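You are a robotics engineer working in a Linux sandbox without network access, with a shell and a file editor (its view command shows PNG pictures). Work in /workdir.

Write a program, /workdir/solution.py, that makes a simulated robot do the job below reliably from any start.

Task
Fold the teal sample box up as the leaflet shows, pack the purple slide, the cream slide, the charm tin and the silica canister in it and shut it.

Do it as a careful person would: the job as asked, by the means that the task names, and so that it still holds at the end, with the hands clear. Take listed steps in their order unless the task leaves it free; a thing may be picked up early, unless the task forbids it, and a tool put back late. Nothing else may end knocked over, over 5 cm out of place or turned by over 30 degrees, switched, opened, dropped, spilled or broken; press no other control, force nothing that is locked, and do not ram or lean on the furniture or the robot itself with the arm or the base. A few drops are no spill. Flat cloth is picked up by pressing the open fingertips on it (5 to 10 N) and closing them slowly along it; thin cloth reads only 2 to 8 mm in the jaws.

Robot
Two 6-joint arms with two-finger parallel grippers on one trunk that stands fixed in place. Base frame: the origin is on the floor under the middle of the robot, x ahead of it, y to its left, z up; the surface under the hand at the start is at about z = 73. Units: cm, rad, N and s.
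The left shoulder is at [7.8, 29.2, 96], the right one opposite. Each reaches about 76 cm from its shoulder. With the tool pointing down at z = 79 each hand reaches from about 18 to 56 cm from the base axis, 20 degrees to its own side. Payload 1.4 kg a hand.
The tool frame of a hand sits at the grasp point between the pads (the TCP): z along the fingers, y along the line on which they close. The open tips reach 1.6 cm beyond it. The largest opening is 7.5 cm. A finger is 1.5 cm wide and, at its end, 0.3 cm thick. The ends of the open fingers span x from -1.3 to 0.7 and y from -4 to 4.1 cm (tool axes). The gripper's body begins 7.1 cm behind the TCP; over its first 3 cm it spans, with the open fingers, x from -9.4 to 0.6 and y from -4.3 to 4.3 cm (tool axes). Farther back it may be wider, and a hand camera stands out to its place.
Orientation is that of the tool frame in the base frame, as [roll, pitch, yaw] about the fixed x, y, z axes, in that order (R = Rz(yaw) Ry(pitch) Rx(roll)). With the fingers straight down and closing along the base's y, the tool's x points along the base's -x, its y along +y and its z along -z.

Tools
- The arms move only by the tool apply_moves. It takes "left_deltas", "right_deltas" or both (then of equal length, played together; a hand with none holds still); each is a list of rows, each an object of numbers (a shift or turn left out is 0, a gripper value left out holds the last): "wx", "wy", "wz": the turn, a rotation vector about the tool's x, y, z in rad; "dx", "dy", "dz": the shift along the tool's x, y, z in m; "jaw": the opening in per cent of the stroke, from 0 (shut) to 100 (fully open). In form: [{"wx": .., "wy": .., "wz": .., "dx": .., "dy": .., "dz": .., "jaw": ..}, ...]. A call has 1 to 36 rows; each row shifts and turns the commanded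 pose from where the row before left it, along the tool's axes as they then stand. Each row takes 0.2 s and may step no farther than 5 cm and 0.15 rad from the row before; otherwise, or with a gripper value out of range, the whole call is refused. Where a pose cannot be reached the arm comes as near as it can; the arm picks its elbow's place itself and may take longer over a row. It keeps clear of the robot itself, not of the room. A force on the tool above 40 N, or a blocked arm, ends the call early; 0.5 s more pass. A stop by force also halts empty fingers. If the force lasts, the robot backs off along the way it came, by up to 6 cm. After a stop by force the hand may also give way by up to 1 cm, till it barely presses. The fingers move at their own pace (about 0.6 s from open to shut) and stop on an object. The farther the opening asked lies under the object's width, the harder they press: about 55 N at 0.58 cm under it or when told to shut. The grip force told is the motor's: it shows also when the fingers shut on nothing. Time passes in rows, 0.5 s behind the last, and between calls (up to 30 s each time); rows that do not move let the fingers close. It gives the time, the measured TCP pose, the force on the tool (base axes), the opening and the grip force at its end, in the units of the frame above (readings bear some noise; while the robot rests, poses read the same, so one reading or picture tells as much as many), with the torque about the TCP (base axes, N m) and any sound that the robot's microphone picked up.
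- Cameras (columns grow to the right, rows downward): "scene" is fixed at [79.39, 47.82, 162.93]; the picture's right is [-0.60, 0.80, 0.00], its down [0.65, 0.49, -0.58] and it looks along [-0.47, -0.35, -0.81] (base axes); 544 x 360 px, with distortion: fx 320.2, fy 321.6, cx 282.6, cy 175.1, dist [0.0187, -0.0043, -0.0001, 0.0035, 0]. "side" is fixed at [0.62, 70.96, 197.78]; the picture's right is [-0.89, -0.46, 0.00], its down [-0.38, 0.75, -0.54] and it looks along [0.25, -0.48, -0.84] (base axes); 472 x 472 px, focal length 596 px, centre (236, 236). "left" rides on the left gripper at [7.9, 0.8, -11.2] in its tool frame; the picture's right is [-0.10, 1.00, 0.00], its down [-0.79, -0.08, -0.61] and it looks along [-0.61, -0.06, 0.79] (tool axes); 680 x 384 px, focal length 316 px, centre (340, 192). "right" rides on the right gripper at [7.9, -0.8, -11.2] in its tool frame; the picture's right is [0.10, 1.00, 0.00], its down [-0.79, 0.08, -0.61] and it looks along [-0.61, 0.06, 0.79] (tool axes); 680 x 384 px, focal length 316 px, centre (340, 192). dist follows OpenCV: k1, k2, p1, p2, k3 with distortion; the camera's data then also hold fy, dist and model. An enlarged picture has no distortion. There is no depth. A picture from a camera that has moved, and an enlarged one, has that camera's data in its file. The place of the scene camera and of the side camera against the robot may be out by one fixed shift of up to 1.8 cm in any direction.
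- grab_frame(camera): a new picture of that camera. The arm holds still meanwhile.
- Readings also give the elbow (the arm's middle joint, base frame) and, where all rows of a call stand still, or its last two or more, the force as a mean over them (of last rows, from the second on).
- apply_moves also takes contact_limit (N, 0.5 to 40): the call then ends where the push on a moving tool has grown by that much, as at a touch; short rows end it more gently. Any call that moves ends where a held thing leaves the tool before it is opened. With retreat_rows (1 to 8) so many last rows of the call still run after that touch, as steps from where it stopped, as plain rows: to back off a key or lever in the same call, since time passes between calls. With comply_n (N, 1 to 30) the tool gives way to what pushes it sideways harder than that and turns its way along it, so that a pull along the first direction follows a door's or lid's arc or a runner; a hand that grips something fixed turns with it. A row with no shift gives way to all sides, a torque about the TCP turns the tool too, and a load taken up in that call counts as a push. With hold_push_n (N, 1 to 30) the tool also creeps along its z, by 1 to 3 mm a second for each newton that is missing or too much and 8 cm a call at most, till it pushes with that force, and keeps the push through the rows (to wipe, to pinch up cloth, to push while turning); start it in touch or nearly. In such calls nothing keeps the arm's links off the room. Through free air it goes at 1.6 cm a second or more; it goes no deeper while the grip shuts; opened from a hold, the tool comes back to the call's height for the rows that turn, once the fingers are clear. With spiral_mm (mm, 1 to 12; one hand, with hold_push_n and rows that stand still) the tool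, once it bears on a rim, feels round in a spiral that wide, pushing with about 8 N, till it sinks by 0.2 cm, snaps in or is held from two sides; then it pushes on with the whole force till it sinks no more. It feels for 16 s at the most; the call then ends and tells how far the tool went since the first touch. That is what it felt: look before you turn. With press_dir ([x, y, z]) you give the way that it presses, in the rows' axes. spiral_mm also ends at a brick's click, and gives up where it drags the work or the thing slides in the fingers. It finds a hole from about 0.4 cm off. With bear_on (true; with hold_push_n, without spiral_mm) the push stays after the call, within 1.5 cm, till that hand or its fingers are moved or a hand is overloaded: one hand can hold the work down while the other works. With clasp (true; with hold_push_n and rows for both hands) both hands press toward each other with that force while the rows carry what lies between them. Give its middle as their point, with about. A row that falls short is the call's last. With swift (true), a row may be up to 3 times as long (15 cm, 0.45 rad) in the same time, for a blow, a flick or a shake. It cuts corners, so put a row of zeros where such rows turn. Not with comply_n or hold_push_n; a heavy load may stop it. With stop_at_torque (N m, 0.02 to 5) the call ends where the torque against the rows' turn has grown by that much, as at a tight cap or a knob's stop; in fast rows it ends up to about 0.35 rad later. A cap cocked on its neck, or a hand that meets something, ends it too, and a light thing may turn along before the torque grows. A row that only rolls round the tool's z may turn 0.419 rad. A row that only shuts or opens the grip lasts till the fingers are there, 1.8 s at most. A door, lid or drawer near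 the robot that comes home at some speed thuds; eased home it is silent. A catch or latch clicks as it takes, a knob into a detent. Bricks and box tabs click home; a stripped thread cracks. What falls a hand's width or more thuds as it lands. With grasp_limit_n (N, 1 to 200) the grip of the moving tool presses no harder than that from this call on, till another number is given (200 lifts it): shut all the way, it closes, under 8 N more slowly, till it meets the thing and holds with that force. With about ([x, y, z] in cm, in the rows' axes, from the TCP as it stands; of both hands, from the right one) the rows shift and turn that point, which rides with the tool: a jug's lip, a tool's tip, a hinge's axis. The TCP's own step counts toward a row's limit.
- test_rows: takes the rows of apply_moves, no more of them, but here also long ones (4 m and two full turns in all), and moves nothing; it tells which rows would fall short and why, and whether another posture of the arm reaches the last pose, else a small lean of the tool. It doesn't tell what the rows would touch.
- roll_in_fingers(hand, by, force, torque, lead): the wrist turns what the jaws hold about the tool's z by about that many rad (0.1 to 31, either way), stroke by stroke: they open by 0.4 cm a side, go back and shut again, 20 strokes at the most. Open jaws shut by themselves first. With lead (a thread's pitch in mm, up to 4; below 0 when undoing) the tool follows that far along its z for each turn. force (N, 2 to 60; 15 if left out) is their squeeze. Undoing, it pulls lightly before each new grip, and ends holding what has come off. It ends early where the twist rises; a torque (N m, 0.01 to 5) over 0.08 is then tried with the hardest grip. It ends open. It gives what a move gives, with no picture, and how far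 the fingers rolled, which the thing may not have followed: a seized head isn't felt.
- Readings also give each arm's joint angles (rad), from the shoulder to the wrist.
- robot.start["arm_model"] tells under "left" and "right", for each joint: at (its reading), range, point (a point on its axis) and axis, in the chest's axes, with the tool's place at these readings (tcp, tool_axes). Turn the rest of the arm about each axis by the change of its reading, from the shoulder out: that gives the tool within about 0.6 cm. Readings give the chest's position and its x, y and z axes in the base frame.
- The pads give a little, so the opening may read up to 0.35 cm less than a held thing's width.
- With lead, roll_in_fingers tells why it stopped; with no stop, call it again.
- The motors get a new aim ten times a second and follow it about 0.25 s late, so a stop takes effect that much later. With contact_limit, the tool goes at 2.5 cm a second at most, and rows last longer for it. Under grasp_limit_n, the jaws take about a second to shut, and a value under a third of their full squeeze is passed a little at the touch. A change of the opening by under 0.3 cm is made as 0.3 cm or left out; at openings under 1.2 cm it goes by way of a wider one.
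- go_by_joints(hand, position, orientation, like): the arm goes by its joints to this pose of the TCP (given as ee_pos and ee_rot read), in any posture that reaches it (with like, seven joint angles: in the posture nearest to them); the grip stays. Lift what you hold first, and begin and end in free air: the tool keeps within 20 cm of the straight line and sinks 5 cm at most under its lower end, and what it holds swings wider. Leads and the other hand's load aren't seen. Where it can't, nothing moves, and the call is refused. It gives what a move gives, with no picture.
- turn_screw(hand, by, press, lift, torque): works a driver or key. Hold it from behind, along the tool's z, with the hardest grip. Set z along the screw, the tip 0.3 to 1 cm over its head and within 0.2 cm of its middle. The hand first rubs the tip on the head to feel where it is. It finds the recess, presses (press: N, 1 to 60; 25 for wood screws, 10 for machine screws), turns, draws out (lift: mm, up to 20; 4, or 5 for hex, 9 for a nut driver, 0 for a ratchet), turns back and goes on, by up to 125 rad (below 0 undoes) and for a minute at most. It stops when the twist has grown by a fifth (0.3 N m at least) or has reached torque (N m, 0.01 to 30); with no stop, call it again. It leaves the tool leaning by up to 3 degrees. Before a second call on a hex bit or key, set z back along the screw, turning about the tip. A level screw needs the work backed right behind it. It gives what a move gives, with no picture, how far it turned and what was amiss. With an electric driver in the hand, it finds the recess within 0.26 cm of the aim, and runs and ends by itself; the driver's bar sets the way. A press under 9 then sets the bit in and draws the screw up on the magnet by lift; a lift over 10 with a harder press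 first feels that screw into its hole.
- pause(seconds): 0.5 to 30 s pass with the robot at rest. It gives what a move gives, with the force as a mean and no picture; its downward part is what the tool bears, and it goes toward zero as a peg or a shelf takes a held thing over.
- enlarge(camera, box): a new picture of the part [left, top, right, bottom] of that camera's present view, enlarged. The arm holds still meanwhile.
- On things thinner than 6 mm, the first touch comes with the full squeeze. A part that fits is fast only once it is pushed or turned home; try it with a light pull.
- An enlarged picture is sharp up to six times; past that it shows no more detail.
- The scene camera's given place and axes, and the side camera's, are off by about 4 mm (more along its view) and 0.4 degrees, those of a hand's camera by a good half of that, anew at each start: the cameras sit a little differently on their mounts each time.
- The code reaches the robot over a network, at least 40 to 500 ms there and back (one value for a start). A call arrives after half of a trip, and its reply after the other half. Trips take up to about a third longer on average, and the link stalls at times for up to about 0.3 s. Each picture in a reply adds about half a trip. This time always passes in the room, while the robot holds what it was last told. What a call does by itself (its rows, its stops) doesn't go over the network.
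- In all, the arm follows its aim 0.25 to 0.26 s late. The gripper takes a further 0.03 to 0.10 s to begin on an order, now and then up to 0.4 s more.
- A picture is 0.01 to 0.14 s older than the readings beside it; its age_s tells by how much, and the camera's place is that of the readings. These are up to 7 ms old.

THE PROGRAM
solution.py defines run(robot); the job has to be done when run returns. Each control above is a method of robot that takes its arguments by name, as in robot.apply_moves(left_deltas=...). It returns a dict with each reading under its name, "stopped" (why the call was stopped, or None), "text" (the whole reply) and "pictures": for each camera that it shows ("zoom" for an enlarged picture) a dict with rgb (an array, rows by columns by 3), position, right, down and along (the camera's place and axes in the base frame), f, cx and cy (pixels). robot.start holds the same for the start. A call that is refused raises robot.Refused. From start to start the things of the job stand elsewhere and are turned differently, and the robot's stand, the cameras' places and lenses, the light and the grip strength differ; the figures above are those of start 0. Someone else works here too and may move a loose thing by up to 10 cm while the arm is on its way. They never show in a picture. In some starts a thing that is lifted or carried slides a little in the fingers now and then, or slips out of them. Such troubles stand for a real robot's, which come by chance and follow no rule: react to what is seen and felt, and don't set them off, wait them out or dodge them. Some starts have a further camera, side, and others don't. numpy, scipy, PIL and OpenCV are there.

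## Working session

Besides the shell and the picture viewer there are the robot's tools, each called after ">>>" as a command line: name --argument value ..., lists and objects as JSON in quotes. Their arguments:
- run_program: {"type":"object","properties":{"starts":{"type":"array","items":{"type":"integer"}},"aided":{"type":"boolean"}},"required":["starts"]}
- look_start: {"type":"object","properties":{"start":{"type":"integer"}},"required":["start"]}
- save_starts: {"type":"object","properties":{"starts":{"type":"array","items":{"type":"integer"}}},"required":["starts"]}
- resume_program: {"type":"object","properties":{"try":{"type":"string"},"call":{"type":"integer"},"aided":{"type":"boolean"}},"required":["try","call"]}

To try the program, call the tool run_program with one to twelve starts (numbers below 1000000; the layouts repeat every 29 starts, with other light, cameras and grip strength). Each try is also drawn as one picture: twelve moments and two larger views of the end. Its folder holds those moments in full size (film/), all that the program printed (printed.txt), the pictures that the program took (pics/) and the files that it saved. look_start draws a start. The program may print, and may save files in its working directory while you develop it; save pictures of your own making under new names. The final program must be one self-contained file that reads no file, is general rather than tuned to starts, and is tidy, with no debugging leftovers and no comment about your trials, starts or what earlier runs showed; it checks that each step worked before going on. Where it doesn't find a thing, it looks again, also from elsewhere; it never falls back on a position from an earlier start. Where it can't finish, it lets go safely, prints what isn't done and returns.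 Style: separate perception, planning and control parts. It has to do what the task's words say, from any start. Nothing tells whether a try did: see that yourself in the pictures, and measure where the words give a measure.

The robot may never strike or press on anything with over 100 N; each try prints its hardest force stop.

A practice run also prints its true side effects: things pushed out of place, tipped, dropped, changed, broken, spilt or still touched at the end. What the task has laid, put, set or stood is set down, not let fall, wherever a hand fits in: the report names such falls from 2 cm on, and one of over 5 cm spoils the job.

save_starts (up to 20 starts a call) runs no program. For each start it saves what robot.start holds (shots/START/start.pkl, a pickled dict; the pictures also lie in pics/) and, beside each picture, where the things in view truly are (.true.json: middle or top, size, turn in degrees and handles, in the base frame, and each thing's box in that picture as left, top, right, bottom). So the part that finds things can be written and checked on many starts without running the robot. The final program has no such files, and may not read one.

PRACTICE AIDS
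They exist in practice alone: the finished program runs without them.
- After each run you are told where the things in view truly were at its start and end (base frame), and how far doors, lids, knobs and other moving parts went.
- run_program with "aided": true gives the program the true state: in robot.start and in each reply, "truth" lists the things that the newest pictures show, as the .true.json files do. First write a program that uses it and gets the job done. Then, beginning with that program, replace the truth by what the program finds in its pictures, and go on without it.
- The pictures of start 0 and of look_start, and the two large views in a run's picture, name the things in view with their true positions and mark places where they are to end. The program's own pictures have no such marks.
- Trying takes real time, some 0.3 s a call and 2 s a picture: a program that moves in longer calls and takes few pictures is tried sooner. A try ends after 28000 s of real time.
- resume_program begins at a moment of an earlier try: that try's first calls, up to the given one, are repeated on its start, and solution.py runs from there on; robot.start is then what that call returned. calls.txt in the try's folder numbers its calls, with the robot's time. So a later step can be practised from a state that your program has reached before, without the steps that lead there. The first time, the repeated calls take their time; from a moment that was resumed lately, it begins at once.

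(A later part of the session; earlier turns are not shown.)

>>> run_program --starts '[0,1,3,9]' --aided true

```text
start 0: the program ran to its end; ended at 482 s after 200 calls; force stops 0; side effects: none; picture: runs/095_start0/film.png
truly, at the start (base frame, cm): teal sample box middle [37.0, 2.1, 73.1], turned 170.0 degrees; purple slide middle [32.5, 32.4, 75.2], turned -51.0 degrees; teal sample box inside top [37.0, 1.9, 73.3], turned 170.0 degrees; cream slide middle [54.7, 38.5, 75.2], turned -23.0 degrees; charm tin middle [28.6, -46.8, 74.1], turned -79.0 degrees; silica canister middle [32.4, -40.9, 74.5], turned -26.0 degrees; teal sample box front wall middle [38.8, 12.6, 73.1], turned to -0.0 degrees (shut 90.0, open 0.0); teal sample box lid middle [33.5, -18.3, 73.1], turned to -0.0 degrees (shut 90.0, open 0.0); teal sample box wall top middle [39.3, 15.8, 73.1], turned to -0.0 degrees (shut 90.0, open 0.0); teal sample box inner wall middle [39.9, 19.0, 73.1], turned to -0.0 degrees (shut 90.0, open 0.0); teal sample box lid flap middle [31.9, -27.8, 73.1], turned to -0.0 degrees (shut 90.0, open 0.0); teal sample box back wall middle [35.2, -8.4, 73.1], turned to -0.0 degrees (shut 90.0, open 0.0); teal sample box left lid wing middle [45.7, -20.8, 73.1], turned to 0.0 degrees (shut 90.0, open 0.0); teal sample box right front ear middle [25.3, 14.5, 73.1], turned to -0.0 degrees (shut 90.0, open 0.0); teal sample box right lid wing middle [21.2, -16.6, 73.1], turned to 0.0 degrees (shut 90.0, open 0.0); teal sample box left front ear middle [52.1, 9.9, 73.1], turned to -0.0 degrees (shut 90.0, open 0.0)
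truly, at the end (base frame, cm): teal sample box middle [38.1, 7.3, 73.2], turned 178.0 degrees; purple slide middle [26.6, 39.3, 75.2], turned -31.0 degrees; teal sample box inside top [38.1, 7.1, 73.3], turned 178.0 degrees; cream slide middle [54.7, 38.5, 75.2], turned -23.0 degrees; charm tin middle [28.6, -46.8, 74.1], turned -79.0 degrees; silica canister middle [32.4, -40.9, 74.5], turned -26.0 degrees; teal sample box right front ear middle [27.0, 17.8, 76.0], turned to -10.9 degrees (shut 90.0, open 0.0); teal sample box lid flap middle [37.2, -23.1, 73.2], turned to 0.1 degrees (shut 90.0, open 0.0); teal sample box inner wall middle [38.7, 24.4, 73.2], turned to 0.0 degrees (shut 90.0, open 0.0); teal sample box wall top middle [38.6, 21.2, 73.2], turned to 0.0 degrees (shut 90.0, open 0.0); teal sample box front wall middle [38.5, 17.9, 73.2], turned to 0.1 degrees (shut 90.0, open 0.0); teal sample box right lid wing middle [25.0, -13.4, 73.2], turned to 0.3 degrees (shut 90.0, open 0.0); teal sample box lid middle [37.5, -13.4, 73.1], turned to 0.0 degrees (shut 90.0, open 0.0); gift tray middle [40.0, 60.0, 74.1], turned -90.0 degrees; teal sample box right side middle [27.2, 7.6, 76.1], turned to 84.9 degrees (shut 90.0, open 0.0); folded teal t-shirt middle [46.3, 59.9, 74.4], turned -91.0 degrees
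truly, parts that move: teal sample box front wall turns from 90 (shut) to 0 (open) degrees: -0 at the start, -0 to 0.3 on the way, 0.1 at the end; teal sample box lid turns from 90 (shut) to 0 (open) degrees: -0 at the start, -0 to 1.2 on the way, 0 at the end; teal sample box wall top turns from 90 (shut) to 0 (open) degrees: -0 at the start, -0 to -0 on the way, 0 at the end; teal sample box inner wall turns from 90 (shut) to 0 (open) degrees: -0 at the start, -0 to -0 on the way, 0 at the end; teal sample box lid flap turns from 90 (shut) to 0 (open) degrees: -0 at the start, -0 to 0.1 on the way, 0.1 at the end; teal sample box back wall turns from 90 (shut) to 0 (open) degrees: -0 at the start, -1 to -0 on the way, -0 at the end; teal sample box left lid wing turns from 90 (shut) to 0 (open) degrees: 0 at the start, 0 to 0.2 on the way, 0.2 at the end; teal sample box right front ear turns from 90 (shut) to 0 (open) degrees: -0 at the start, -10.9 to -0 on the way, -10.9 at the end
0 c31 [17.4 -60.8 -1.0]
1 c48 purp>table
FAIL the side walls 195 the side+ wall does not stand box s+=11 s+=18 s+=84x4 [38.1 7.3 178.0] s+=85 fe+=-11 be+=-11

start 1: the program ran to its end; ended at 906 s after 322 calls; force stops 0; side effects: none; picture: runs/095_start1/film.png
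truly, at the start (base frame, cm): teal sample box middle [41.2, 4.8, 73.1], turned 161.0 degrees; purple slide middle [39.0, 35.6, 75.2], turned -84.0 degrees; teal sample box inside top [41.1, 4.6, 73.3], turned 161.0 degrees; cream slide middle [63.1, 36.7, 75.2], turned -53.0 degrees; charm tin middle [31.9, -32.4, 74.1], turned 32.0 degrees; silica canister middle [56.2, -42.4, 74.5], turned -149.0 degrees; teal sample box lid middle [34.3, -14.8, 73.1], turned to -0.0 degrees (shut 90.0, open 0.0); teal sample box right lid wing middle [22.5, -11.0, 73.1], turned to 0.0 degrees (shut 90.0, open 0.0); teal sample box right front ear middle [31.7, 18.9, 73.1], turned to -0.0 degrees (shut 90.0, open 0.0); teal sample box back wall middle [37.7, -5.3, 73.1], turned to -0.0 degrees (shut 90.0, open 0.0); teal sample box right side middle [28.3, 9.3, 73.1], turned to 0.0 degrees (shut 90.0, open 0.0); teal sample box lid flap middle [31.1, -23.9, 73.1], turned to -0.0 degrees (shut 90.0, open 0.0); teal sample box right back ear middle [24.9, -0.4, 73.1], turned to 0.0 degrees (shut 90.0, open 0.0); teal sample box front wall middle [44.7, 14.8, 73.1], turned to -0.0 degrees (shut 90.0, open 0.0); teal sample box left lid wing middle [45.9, -19.3, 73.1], turned to 0.0 degrees (shut 90.0, open 0.0); teal sample box wall top middle [45.8, 17.9, 73.1], turned to -0.0 degrees (shut 90.0, open 0.0)
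truly, at the end (base frame, cm): teal sample box middle [42.8, 5.9, 73.2], turned 176.0 degrees; purple slide middle [39.4, 43.7, 75.2], turned -93.0 degrees; teal sample box inside top [42.8, 5.8, 73.3], turned 176.0 degrees; cream slide middle [63.1, 36.7, 75.2], turned -53.0 degrees; charm tin middle [32.2, -37.6, 74.1], turned 32.0 degrees; silica canister middle [56.2, -42.4, 74.5], turned -149.0 degrees; teal sample box right front ear middle [32.0, 16.9, 76.0], turned to -12.3 degrees (shut 90.0, open 0.0); teal sample box inner wall middle [44.0, 23.0, 73.2], turned to 0.0 degrees (shut 90.0, open 0.0); teal sample box lid flap middle [40.7, -24.4, 73.2], turned to 0.0 degrees (shut 90.0, open 0.0); teal sample box wall top middle [43.8, 19.8, 73.2], turned to 0.2 degrees (shut 90.0, open 0.0); teal sample box front wall middle [43.5, 16.5, 73.2], turned to -0.0 degrees (shut 90.0, open 0.0); teal sample box right lid wing middle [28.9, -14.2, 73.2], turned to 0.2 degrees (shut 90.0, open 0.0); teal sample box right side middle [32.0, 6.7, 76.1], turned to 85.8 degrees (shut 90.0, open 0.0); teal sample box lid middle [41.3, -14.7, 73.1], turned to -0.0 degrees (shut 90.0, open 0.0); teal sample box left front ear middle [57.1, 15.2, 73.5], turned to 0.8 degrees (shut 90.0, open 0.0); gift tray middle [45.0, 65.0, 74.1], turned -90.0 degrees
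truly, parts that move: teal sample box lid turns from 90 (shut) to 0 (open) degrees: -0 at the start, -0.1 to 0.1 on the way, -0 at the end; teal sample box right lid wing turns from 90 (shut) to 0 (open) degrees: 0 at the start, 0 to 0.2 on the way, 0.2 at the end; teal sample box right front ear turns from 90 (shut) to 0 (open) degrees: -0 at the start, -12.6 to 1.1 on the way, -12.3 at the end; teal sample box back wall turns from 90 (shut) to 0 (open) degrees: -0 at the start, -1.6 to 0.2 on the way, 0 at the end; teal sample box right side turns from 90 (shut) to 0 (open) degrees: 0 at the start, 0 to 140.3 on the way, 85.8 at the end; teal sample box lid flap turns from 90 (shut) to 0 (open) degrees: -0 at the start, -0 to 0.1 on the way, 0 at the end; teal sample box right back ear turns from 90 (shut) to 0 (open) degrees: 0 at the start, -12.7 to 0.1 on the way, -12.4 at the end; teal sample box front wall turns from 90 (shut) to 0 (open) degrees: -0 at the start, -0 to 3.3 on the way, -0 at the end
0 c29 [24.9 -55.0 2.5]
1 c64 purp>table char>table
FAIL the side walls 317 the side- wall does not stand boxx2 s+=10 s+=86x2 s-=10 s-=11x3 s-=17x4 [42.8 5.9 176.0] s+=86 s-=5 fe+=-12 fe-=1 be+=-12?

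start 3: the program ran to its end; ended at 768 s after 277 calls; force stops 1, the hardest at 40 N; side effects: none; picture: runs/095_start3/film.png
truly, at the start (base frame, cm): teal sample box middle [34.2, -10.7, 73.1], turned 26.0 degrees; purple slide middle [32.2, 28.2, 75.2], turned 69.0 degrees; teal sample box inside top [34.1, -10.6, 73.3], turned 26.0 degrees; cream slide middle [51.5, 25.4, 75.2], turned -46.0 degrees; charm tin middle [25.0, -33.8, 74.1], turned 148.0 degrees; silica canister middle [42.8, -41.1, 74.5], turned 19.0 degrees; teal sample box front wall middle [38.8, -20.3, 73.1], turned to -0.0 degrees (shut 90.0, open 0.0); teal sample box wall top middle [40.2, -23.3, 73.1], turned to -0.0 degrees (shut 90.0, open 0.0); teal sample box inner wall middle [41.6, -26.2, 73.1], turned to -0.0 degrees (shut 90.0, open 0.0); teal sample box left front ear middle [26.4, -25.9, 73.1], turned to -0.0 degrees (shut 90.0, open 0.0); teal sample box lid middle [25.2, 7.9, 73.1], turned to -0.0 degrees (shut 90.0, open 0.0); teal sample box left side middle [21.9, -16.6, 73.1], turned to 0.0 degrees (shut 90.0, open 0.0); teal sample box back wall middle [29.6, -1.2, 73.1], turned to -0.0 degrees (shut 90.0, open 0.0); teal sample box lid flap middle [21.0, 16.6, 73.1], turned to 0.0 degrees (shut 90.0, open 0.0); teal sample box right lid wing middle [36.3, 13.6, 73.1], turned to 0.0 degrees (shut 90.0, open 0.0); teal sample box right front ear middle [50.9, -14.1, 73.1], turned to -0.0 degrees (shut 90.0, open 0.0)
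truly, at the end (base frame, cm): teal sample box middle [36.6, -8.7, 73.2], turned -1.0 degrees; purple slide middle [31.9, 36.3, 75.2], turned 90.0 degrees; teal sample box inside top [36.6, -8.5, 73.3], turned -1.0 degrees; cream slide middle [49.4, 36.6, 75.2], turned -121.0 degrees; charm tin middle [25.0, -33.8, 74.1], turned 148.0 degrees; silica canister middle [42.8, -41.1, 74.5], turned 19.0 degrees; teal sample box inner wall middle [36.2, -25.8, 73.1], turned to 0.2 degrees (shut 90.0, open 0.0); teal sample box wall top middle [36.2, -22.6, 73.2], turned to -0.2 degrees (shut 90.0, open 0.0); teal sample box lid flap middle [37.4, 21.7, 73.2], turned to 0.1 degrees (shut 90.0, open 0.0); teal sample box left front ear middle [28.5, -15.5, 76.3], turned to 95.6 degrees (shut 90.0, open 0.0); teal sample box front wall middle [36.3, -19.3, 73.2], turned to 0.0 degrees (shut 90.0, open 0.0); teal sample box right front ear middle [44.3, -16.1, 76.3], turned to 91.0 degrees (shut 90.0, open 0.0); teal sample box left lid wing middle [24.7, 12.7, 73.2], turned to 0.2 degrees (shut 90.0, open 0.0); gift tray middle [40.0, 60.0, 74.1], turned -90.0 degrees; teal sample box lid middle [37.1, 12.1, 73.1], turned to 0.0 degrees (shut 90.0, open 0.0); teal sample box left side middle [25.8, -8.4, 76.1], turned to 86.7 degrees (shut 90.0, open 0.0)
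truly, parts that move: teal sample box front wall turns from 90 (shut) to 0 (open) degrees: -0 at the start, -0.7 to 0.5 on the way, 0 at the end; teal sample box wall top turns from 90 (shut) to 0 (open) degrees: -0 at the start, -0.4 to 0.6 on the way, -0.2 at the end; teal sample box inner wall turns from 90 (shut) to 0 (open) degrees: -0 at the start, -0 to 0.9 on the way, 0.2 at the end; teal sample box left front ear turns from 90 (shut) to 0 (open) degrees: -0 at the start, -31.7 to 172 on the way, 95.6 at the end; teal sample box lid turns from 90 (shut) to 0 (open) degrees: -0 at the start, -0.3 to -0 on the way, 0 at the end; teal sample box left side turns from 90 (shut) to 0 (open) degrees: 0 at the start, 0 to 147.6 on the way, 86.7 at the end; teal sample box back wall turns from 90 (shut) to 0 (open) degrees: -0 at the start, -1.4 to 0.2 on the way, -0 at the end; teal sample box lid flap turns from 90 (shut) to 0 (open) degrees: 0 at the start, 0 to 0.1 on the way, 0.1 at the end
0 c29 [19.0 -60.7 -0.5]
1 c63 purp>table crea>table
2 c176 boxx2 s-=14 s-=86 !stopped in row 23 (right hand): the force on the tool passed s+=15x2 s+=87
FAIL the ears 273 the two hands cannot get there together fe+=91 be+=87 fe-=96 !out of reach be-=-14x2 [36.6 -8.7 -1.0] s+=86? s-=87 fe+=91 fe-=96 be+=87? be-=-15?

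start 9: the program ran to its end; ended at 1831 s after 644 calls; force stops 0; side effects: none; picture: runs/095_start9/film.png
truly, at the start (base frame, cm): teal sample box middle [50.0, 12.4, 73.1], turned 172.0 degrees; purple slide middle [37.5, 38.5, 75.2], turned -16.0 degrees; teal sample box inside top [50.0, 12.3, 73.3], turned 172.0 degrees; cream slide middle [55.8, 45.2, 75.2], turned -7.0 degrees; charm tin middle [53.7, -26.7, 74.1], turned 125.0 degrees; silica canister middle [32.2, -26.6, 74.5], turned 161.0 degrees; teal sample box right lid wing middle [34.8, -6.7, 73.1], turned to 0.0 degrees (shut 90.0, open 0.0); teal sample box right back ear middle [35.1, 4.1, 73.1], turned to 0.0 degrees (shut 90.0, open 0.0); teal sample box right side middle [36.5, 14.3, 73.1], turned to 0.0 degrees (shut 90.0, open 0.0); teal sample box right front ear middle [37.9, 24.5, 73.1], turned to -0.0 degrees (shut 90.0, open 0.0); teal sample box lid middle [47.1, -8.1, 73.1], turned to -0.0 degrees (shut 90.0, open 0.0); teal sample box lid flap middle [45.8, -17.6, 73.1], turned to -0.0 degrees (shut 90.0, open 0.0); teal sample box back wall middle [48.5, 1.9, 73.1], turned to -0.0 degrees (shut 90.0, open 0.0); teal sample box front wall middle [51.4, 23.0, 73.1], turned to -0.0 degrees (shut 90.0, open 0.0); teal sample box wall top middle [51.9, 26.2, 73.1], turned to -0.0 degrees (shut 90.0, open 0.0); teal sample box inner wall middle [52.3, 29.4, 73.1], turned to -0.0 degrees (shut 90.0, open 0.0)
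truly, at the end (base frame, cm): teal sample box middle [42.7, 7.1, 73.1], turned 178.0 degrees; purple slide middle [45.0, 8.8, 75.5], turned -93.0 degrees; teal sample box inside top [42.7, 7.0, 73.3], turned 178.0 degrees; cream slide middle [44.9, 3.2, 75.5], turned -95.0 degrees; charm tin middle [35.7, 9.3, 74.4], turned 19.0 degrees; silica canister middle [35.1, 4.4, 74.8], turned 64.0 degrees; teal sample box right front ear middle [35.2, 14.7, 76.1], turned to 89.6 degrees (shut 90.0, open 0.0); teal sample box wall top middle [42.9, 14.5, 79.1], turned to 84.2 degrees (shut 90.0, open 0.0); teal sample box front wall middle [42.9, 14.8, 76.1], turned to 89.6 degrees (shut 90.0, open 0.0); teal sample box inner wall middle [42.9, 14.1, 76.2], turned to 95.5 degrees (shut 90.0, open 0.0); teal sample box lid flap middle [42.9, 13.7, 76.0], turned to 85.2 degrees (shut 90.0, open 0.0); teal sample box right side middle [32.0, 7.5, 76.1], turned to 89.6 degrees (shut 90.0, open 0.0); teal sample box right lid wing middle [32.7, 7.0, 76.5], turned to 94.9 degrees (shut 90.0, open 0.0); teal sample box left front ear middle [50.6, 14.3, 76.1], turned to 89.6 degrees (shut 90.0, open 0.0); teal sample box lid middle [42.7, 6.4, 78.8], turned to 94.2 degrees (shut 90.0, open 0.0); teal sample box right back ear middle [34.7, 0.0, 76.1], turned to 89.8 degrees (shut 90.0, open 0.0)
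truly, parts that move: teal sample box right lid wing turns from 90 (shut) to 0 (open) degrees: 0 at the start, 0 to 172 on the way, 94.9 at the end; teal sample box right back ear turns from 90 (shut) to 0 (open) degrees: 0 at the start, -22.4 to 172 on the way, 89.8 at the end; teal sample box right side turns from 90 (shut) to 0 (open) degrees: 0 at the start, 0 to 143 on the way, 89.6 at the end; teal sample box right front ear turns from 90 (shut) to 0 (open) degrees: -0 at the start, -22.3 to 172 on the way, 89.6 at the end; teal sample box lid turns from 90 (shut) to 0 (open) degrees: -0 at the start, -0.7 to 94.2 on the way, 94.2 at the end; teal sample box lid flap turns from 90 (shut) to 0 (open) degrees: -0 at the start, -0 to 104.2 on the way, 85.2 at the end; teal sample box back wall turns from 90 (shut) to 0 (open) degrees: -0 at the start, -0.3 to 90.5 on the way, 87.6 at the end; teal sample box front wall turns from 90 (shut) to 0 (open) degrees: -0 at the start, -0.2 to 90.6 on the way, 89.6 at the end
0 c29 [28.0 -51.0 0.0]
1 c81 purp>table char>table sili>table
2 c203 box s+=18 s+=88x2 !stopped in row 20 (left hand): the arm was blocked (hand on  !stopped in row 20 (left hand): the arm was blocked (hand on  s-=11x2 s-=87
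3 c294 fe+=96 be+=94 fe-=94 be-=90
4 c397 inner=4x3 front=44 front=90 tabsx2
5 c545 w+=13 w+=95 !stopped in row 21 (right hand): the arm was blocked (hand on w-=17 w-=94x2 flap=15 flap=54 back=31
6 c562 purp>box
7 c577 crea>box
8 c594 char>box
9 c610 sili>box
10 c643 lid=86 lid=93
END [42.7 7.1 178.0] front=90 top=84 inner=96 back=88? lid=94 flap=85 s+=90 s-=89? fe+=90 fe-=90 be+=90 be-=89? w+=95 w-=94? purp[-2.2 -1.8 2.5] crea[-2.3 3.8 2.5] char[7.1 -2.0 1.4] sili[7.5 3.0 1.8]
```

```bash
cd /workdir && python3 dev/lifts.py 095; python3 dev/ev.py 95_1 150 260 s- | tr '|' '\n' | cut -c1-130 | grep -vE "LOOK" | head -42
```

```text
095_start0 48 side+ r [0.9 22.2 2.0] z=[0.17 0.03 -0.98] 0(w0.0) 0(w0.0) 0(w0.0)
095_start0 157 side+ l [13.5 -4.8 2.1] z=[-0.03 -0.47 -0.88] 28(w5.46) 10(w7.5) 42(w5.49) 16(w7.47)
095_start1 64 side+ r [0.9 22.3 2.0] z=[0.17 0.05 -0.98] 0(w0.0) 0(w0.0) 0(w0.0)
095_start1 146 side- l [-13.5 -3.3 1.7] z=[0.03 0.00 -1.00] 0(w1.21) 0(w7.51) 0(w2.75) 0(w7.51) 0(w7.51)
095_start1 185 side- l [-13.5 -3.3 1.7] z=[0.03 -0.00 -1.00] 0(w0.54) 0(w7.49) 0(w2.86) 0(w7.45) 0(w7.45)
095_start1 198 side- l [-13.5 -3.3 1.7] z=[0.03 -0.00 -1.00] 0(w0.0) 0(w7.49) 0(w4.0) 0(w7.51) 0(w7.51)
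095_start1 211 side- l [-13.5 -5.0 1.7] z=[0.03 0.47 -0.88] 24(w6.71) 6(w7.45) 8(w3.1) 8(w7.51) 8(w7.51)
095_start3 63 side- r [-0.8 -16.6 2.0] z=[-0.16 0.07 -0.98] 0(w0.0) 0(w0.0) 0(w7.48)
095_start3 125 side+ r [13.5 -3.3 1.7] z=[-0.03 0.00 -1.00] 25(w6.56) 6(w7.45) 8(w0.08) 8(w0.08) 8(w0.08)
095_start3 142 side+ r [13.5 -3.3 1.7] z=[-0.03 0.00 -1.00] 31(w6.1) 10(w7.48) 43(w5.4) 16(w7.51)
095_start9 81 side+ r [-0.1 22.9 2.0] z=[-0.02 0.17 -0.98] 0(w0.0) 0(w0.0) 0(w0.0)
095_start9 152 side- l [-13.5 -5.0 1.7] z=[0.03 0.47 -0.88] 7!(w6.17) 7(w3.76) 7(w2.26) 7(w3.45) 7(w3.46)
095_start9 166 side- l [-13.5 -5.0 1.7] z=[0.03 0.47 -0.88] 11!(w6.46) 11(w3.74) 11(w1.92) 11(w3.1) 11(w3.12)
095_start9 294 inner l [1.6 -16.9 1.8] z=[-0.26 0.02 -0.97] 26(w6.9) 0(w7.18) 1(w3.89) 1(w7.21)
095_start9 307 inner l [1.6 -16.9 1.7] z=[-0.26 0.03 -0.97] 26(w6.54) 2(w7.25) 37(w5.94) 5(w7.25)
095_start9 318 inner l [1.6 -16.8 1.8] z=[-0.26 -0.00 -0.97] 30(w6.48) 7(w7.18) 42(w5.82) 7(w7.21)
095_start9 397 wing+ r [12.6 22.2 1.8] z=[-0.03 0.00 -1.00] 24(w5.29) 6(w6.6) 39(w4.75) 15(w6.55)
095_start9 431 wing- r [-12.6 21.1 1.8] z=[0.03 -0.26 -0.97] 27(w6.08) 8(w6.57) 19!(w4.67) 19(w2.23) 19(w0.0)
095_start9 495 flap r [1.2 30.2 1.9] z=[-0.00 -0.03 -1.00] 26(w5.59) 7(w6.58) 40(w4.68) 17(w6.58)
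150 l [42.2 5.0 175.0] 0 
 151 l [42.4 5.1 175.0] 0 
 152 l [42.0 5.1 176.0] 0 
 153 l [42.5 5.2 175.0] 0 
 160 BEGIN right m=0.00 p=[-0.3 11.5 1.8] z=[0.26 -0.42 -0.87] x=[-0.46 0.74 -0.50] 
 163 r [42.5 5.3 175.0] 0 
 163 BEGIN left m=-1.97 p=[-12.5 -4.6 1.8] z=[0.00 0.26 -0.97] x=[-0.00 -0.97 -0.26] 
 185 TRY the side- wall does not stand ('side-',) 2 
 185 TRY the side- cannot be raised ('side-',) 1 
 187 BEGIN left m=-0.15 p=[-13.5 -3.3 1.7] z=[0.03 -0.00 -1.00] x=[0.00 1.00 -0.00] 
 191 l [42.8 5.3 175.0] 0 
 192 l [42.2 5.4 176.0] 0 
 193 l [42.8 5.5 175.0] 0 
 194 l [42.7 5.5 175.0] 0 
 198 TRY the side- cannot be raised ('side-',) 2 
 200 BEGIN left m=-0.14 p=[-13.5 -3.3 1.7] z=[0.03 -0.00 -1.00] x=[-0.00 1.00 -0.00] 
 203 l [42.8 5.5 175.0] 0 
 204 l [43.1 5.7 175.0] 0 
 205 l [42.4 5.6 176.0] 0 
 206 l [42.8 5.7 176.0] 0 
 211 TRY the side- cannot be raised ('side-',) 3 
 213 BEGIN left m=-0.34 p=[-13.5 -5.0 1.7] z=[0.03 0.47 -0.88] x=[0.02 -0.88 -0.47] 
 217 l [42.8 5.8 176.0] 24 
 218 l  6 
 219 l [42.9 5.9 176.0] 8 
 220 l [42.8 5.9 176.0] 8 
 226 BEGIN right m=0.00 p=[-0.3 5.5 1.8] z=[0.26 -0.43 -0.87] x=[-0.45 0.74 -0.50] 
 229 BEGIN left m=-2.60 p=[-12.5 -4.3 2.2] z=[0.00 0.50 -0.87] x=[-0.00 0.87 0.50] 
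 254 TRY the side- wall does not stand ('side-',) 3 
 256 BEGIN right m=0.00 p=[-0.3 11.5 1.8] z=[0.26 -0.43 -0.87] x=[-0.45 0.74 -0.50] 
 259 BEGIN left m=-2.08 p=[-12.3 -4.6 2.3] z=[0.00 0.26 -0.97] x=[-0.00 -0.97 -0.26]
```

```bash
cd /workdir && wc -l src/*.py && ls dev tmp | head -100
```

```text
   413 src/a_geometry.py
   580 src/b_perception.py
   740 src/c_planning.py
   150 src/d_control.py
   268 src/e_worker.py
   208 src/f_task.py
  2359 total
dev:
all.py
base.py
c_planning_old.py
cheat.py
dbg.py
ev.py
full.py
g1.py
go.sh
kin.py
lg.py
lifts.py
mock.py
mock_more.py
mockall.sh
model.py
mont.py
r.py
res.sh
see.py
src_ctx10
src_ctx7
src_ctx8
t1.py
x0.py
x1.py
x2.py
x3.py
x4.py
x5.py
x6.py
x7.py
xp.py
y1.py
y2.py

tmp:
a.png
blank.png
c.py
c2.py
c3.py
c4.py
cal.pkl
e1.py
ed.py
ev2.py
ev3.py
f.py
g.py
g2.py
g3.py
g4.py
gd.py
guardD.pkl
k.py
k2.py
lay.py
lib.py
ls.py
m.py
m_0.txt
m_1.txt
m_10.txt
m_11.txt
m_12.txt
m_13.txt
m_14.txt
m_15.txt
m_16.txt
m_17.txt
m_18.txt
m_19.txt
m_2.txt
m_20.txt
m_21.txt
m_22.txt
m_23.txt
m_24.txt
m_25.txt
m_26.txt
m_27.txt
m_28.txt
m_3.txt
m_4.txt
m_5.txt
m_6.txt
m_7.txt
m_8.txt
m_9.txt
mock
mockall.txt
p1.py
p2.py
p3.py
p4.py
q1.py
q10.py
q11.py
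```

```bash
cd /workdir && cat src/f_task.py
```

```text
# ======================================================================================================
# The task
# ======================================================================================================

TRIES = 4
PIN_SPOTS = list(itertools.product((-4, 0, 4), (-17, -11, -5, 5, 11, 17)))


class Job(Worker):
    """The leaflet's steps. Each is repeated till a look shows that it has worked."""

    def repeat(self, what, done, move, expected, *watched, failed=None):
        for _ in range(TRIES):
            before = self.box.angles
            if done(before):
                return
            try:
                move()
            except Stopped:
                self.withdraw()
            self.inspect(before | (failed or {}), expected, *watched)
        if not done(self.box.angles):
            raise Unfinished(what)

    def bring(self, near_edge=False):
        """Slides the box to where it can be worked on, unless it lies there."""
        goal = station(self.box, self.table, near_edge)

        def there(_):
            x, y, yaw = place_of(self.box.place) - goal
            return abs(x) < 1.5 and abs(y) < 3 and abs(wrapped(yaw)) < 5

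        with contextlib.suppress(Unfinished):
            self.repeat("the box cannot be slid into reach", there, lambda: self.drag(goal), {})

    def is_near(self, name):
        return self.box.direction(EX)[0] * PANELS[name].hinge[0] < 0

    def near_first(self, kind):
        return sorted((kind + "+", kind + "-"), key=self.is_near, reverse=True)

    def move_sample(self, name, places, done, into_box=False):
        for _ in range(TRIES + 1):
            sample = self.find(name)
            if done(sample):
                return
            try:
                self.carry(sample, places(sample), into_box)
            except Stopped:
                self.withdraw()
        if not done(self.find(name)):
            raise Unfinished(f"the {name} cannot be moved")

    def put_aside(self, name, room):
        """Sets a sample down within easy reach, where it has this room."""
        sample = self.find(name)
        others = np.vstack([self.table.obstacles, self.box.cloud()]
                           + [known.cloud() for known in self.samples.values() if known is not sample])
        places = resting_places(self.belief, sample, self.table, others, room)
        self.move_sample(name, lambda _: places,
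                         lambda seen: any(seen.distance(seen.at(place)) < 2.2 for _, place in places))

    def make_room(self):
        room = work_zone(self.box, [station(self.box, self.table, near_edge) for near_edge in (True, False)])
        for name in list(self.samples):
            if room(self.samples[name]) < 0:
                self.put_aside(name, room)

    def lift(self, name, places):
        """Raises a flat panel's free edge far enough for a finger to get under it."""
        bent, enough = (FRONT, 6) if name == "inner" else ([name], 9)

        def move():
            self.bring(self.is_near(name))
            self.make(lifting_strokes(self.box, name, places))

        self.repeat(f"the {name} cannot be raised", lambda now: sum(now[crease] for crease in bent) > enough,
                    move, dict.fromkeys(bent, 12 / len(bent)), name)

    def sweep(self, name, places, spots, *more, **named):
        """Folds a panel up from wherever it is."""
        self.lift(named.get("outermost", name), places)
        self.bring()
        self.make_held(sweeping_strokes(self.box, name, places, *more, **named), spots)

    def fold_sides(self):
        for side in self.near_first("side"):
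            self.repeat(f"the {side} wall does not stand", lambda now: now[side] > 84.5,
                        lambda: self.sweep(side, (-4.5, 0, 4.5), PIN_SPOTS, 139, 1.2, (10, 18, 25, 31)),
                        {side: 87} | dict.fromkeys(children(side), -14), side)

    def right_sides(self):
        for side in ("side+", "side-"):
            with contextlib.suppress(Unfinished):
                self.repeat("", lambda now: now[side] > 85,
                            lambda: self.make_held(righting_strokes(self.box, side), PIN_SPOTS), {side: 88}, side)

    def fold_ears(self):
        for ear in (name for name in CREASES if "ear" in name):
            side = PANELS[ear].parent
            self.bring()
            self.repeat(f"the {ear} does not stay in", lambda now: now[ear] > 87,
                        lambda: self.make_held(ear_strokes(self.box, ear, 174), PIN_SPOTS), {ear: 93, side: 85}, ear, side)
        self.right_sides()

    def fold_front(self):
        spots = [(x, y) for x, y in PIN_SPOTS if y > 0]
        self.repeat("the front wall does not rise", lambda now: now["front"] > 28,
                    lambda: self.sweep("front", (-1.5, 0, 1.5), spots, 92, 4.2, outermost="inner", tilts=(55, 50, 45)),
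                    {"front": 44, "top": 11, "inner": 3, "side+": 84, "side-": 84}, "front", "side+", "side-")
        self.right_sides()
        self.arms.clicks = 0
        self.repeat("the inner wall does not stay rolled in", lambda now: now["front"] > 82 and now["top"] + now["inner"] > 160,
                    lambda: self.make_held(rolling_strokes(self.box, (-1, 0, 1)), spots),
                    {"front": 89.5, "top": 71, "inner": 108, "side+": 89, "side-": 89}, "front")
        self.belief.expect(dict.fromkeys(("front", "side+", "side-", "front ear+", "front ear-"), 89.7), 1)
        places = itertools.cycle((0, 4, -4))
        self.repeat("the tabs do not click home", lambda _: self.arms.clicks >= 2,
                    lambda: self.make(seating_strokes(self.box, next(places))), {"top": 78, "inner": 101})
        with contextlib.suppress(Stopped):
            self.make(pressing_strokes(self.box, -7.0, RIM + 0.3, 15, (*FRONT, "base")))
        self.belief.expect({"front": 89.7, "top": 83, "inner": 96.5}, 1)

    def fold_lid(self):
        spots = list(itertools.product((-5, 0, 5), (11, 16, 21)))
        for wing in self.near_first("wing"):
            self.repeat(f"the {wing} does not stand", lambda now: now[wing] > 89,
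                        lambda: self.sweep(wing, (-1, 0, 1), spots, 172, 1.4), {wing: 94}, wing)
        spots = list(itertools.product((-7, -4, 4, 7), (16.5, 18.5)))
        self.repeat("the flap does not stay bent", lambda now: now["flap"] > 40,
                    lambda: self.sweep("flap", (-3, 0, 3), spots, 104, 1.4), {"flap": 54}, "flap")
        floor = list(itertools.product((-4, 0, 4), (-4, -2, 0)))
        self.bring()
        self.repeat("the back wall does not rise", lambda now: now["back"] > 24,
                    lambda: self.make_held(raising_strokes(self.box), floor, 12), {"back": 33, "lid": 2, "flap": 54}, "back")

    def pack(self, name):
        def packed(sample):
            return is_packed(self.box, sample)

        for last in (False, True):
            try:
                return self.move_sample(name, lambda sample: slot_places(self.box, sample), packed, True)
            except Unreachable:
                if last:
                    raise
                self.put_aside(name, lambda sample: sample.room(self.box.cloud()) - 6)

    def over_flap(self, hand):
        """Takes a hand over the lid's front corner, looks there, and returns the aims that tuck the flap in."""
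        self.arms.set_fingers(hand, 5.8)
        tucks = ranked(self.belief, tucking_strokes(self.box, hand), self.obstacles)
        tuck = next((tuck for tuck in tucks if self.arms.allows({hand: self.path([tuck], 30, False)})), None)
        if not tuck:
            raise Unreachable("the flap cannot be reached")
        above = tuck.aims[0]
        self.go(hand, replace(above, pose=shifted(above.pose, 10 * self.box.direction(-EY))))
        self.arms.follow(hand, [replace(above, wait=2)])
        self.look(hand)
        return min(tucking_strokes(self.box, hand), key=lambda tuck: np.dot(gap(tuck.aims[0].pose, above.pose), (1, 20))).aims

    def tuck(self):
        """One hand pushes the lid half way over and then backs the wall; the other guides the flap in."""
        stroke, hold = self.choose_held(shutting_strokes(self.box), lambda hand: rim_holding_strokes(self.box, hand))
        pusher, tucker = stroke.hand, hold.hand
        pinning = self.begin(hold)
        self.arms.follow(tucker, pinning)
        pushing = self.begin(stroke)
        self.arms.follow(pusher, pushing)
        self.arms.follow(tucker, pinning[-2::-1])
        self.belief.expect({"back": 90}, 1.5)
        self.belief.expect({"lid": 52, "flap": self.box.angles["flap"]}, 4)
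        tucking = self.over_flap(tucker)
        going, backing = backing_aims(self.box, pushing[-1], tucking[3:])
        self.arms.follow(tucker, tucking[:3])
        self.arms.follow(pusher, going)
        self.arms.pass_through({tucker: tucking[3:], pusher: backing})
        self.arms.follow(pusher, [raised(backing[-1], 8)])

    def shut(self):
        self.samples.clear()
        self.repeat("the flap is not tucked in", lambda now: now["back"] + now["lid"] > 162, self.tuck,
                    {"back": 87, "lid": 82, "flap": 93}, "lid", failed={"back": 49, "lid": 41, "flap": 62})
        self.repeat("the lid is not down", lambda now: now["back"] + now["lid"] > 177, lambda: self.make(
            pressing_strokes(self.box, -3, self.box.point(0, 24, 0, "lid")[2] - TABLE, 10, (*LID, *FRONT))),
            {"back": 88, "lid": 93}, "lid")

    def steps(self):
        return [("finding the things", self.survey), ("making room", self.make_room),
                ("the side walls", self.fold_sides), ("the ears", self.fold_ears), ("the front wall", self.fold_front),
                ("the lid", self.fold_lid), *((f"packing the {s.name}", partial(self.pack, s.name)) for s in SAMPLES),
                ("shutting the box", self.shut)]


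def run(robot):
    job = Job(robot)
    steps = job.steps()
    try:
        while steps:
            steps[0][1]()
            steps.pop(0)
        job.park(*HANDS)
        print("The box is folded, packed and shut.")
    except (Unfinished, Stopped, robot.Refused) as trouble:
        job.withdraw()
        print(f"Stopped: {trouble}. Not done: {', '.join(name for name, _ in steps)}.")
```

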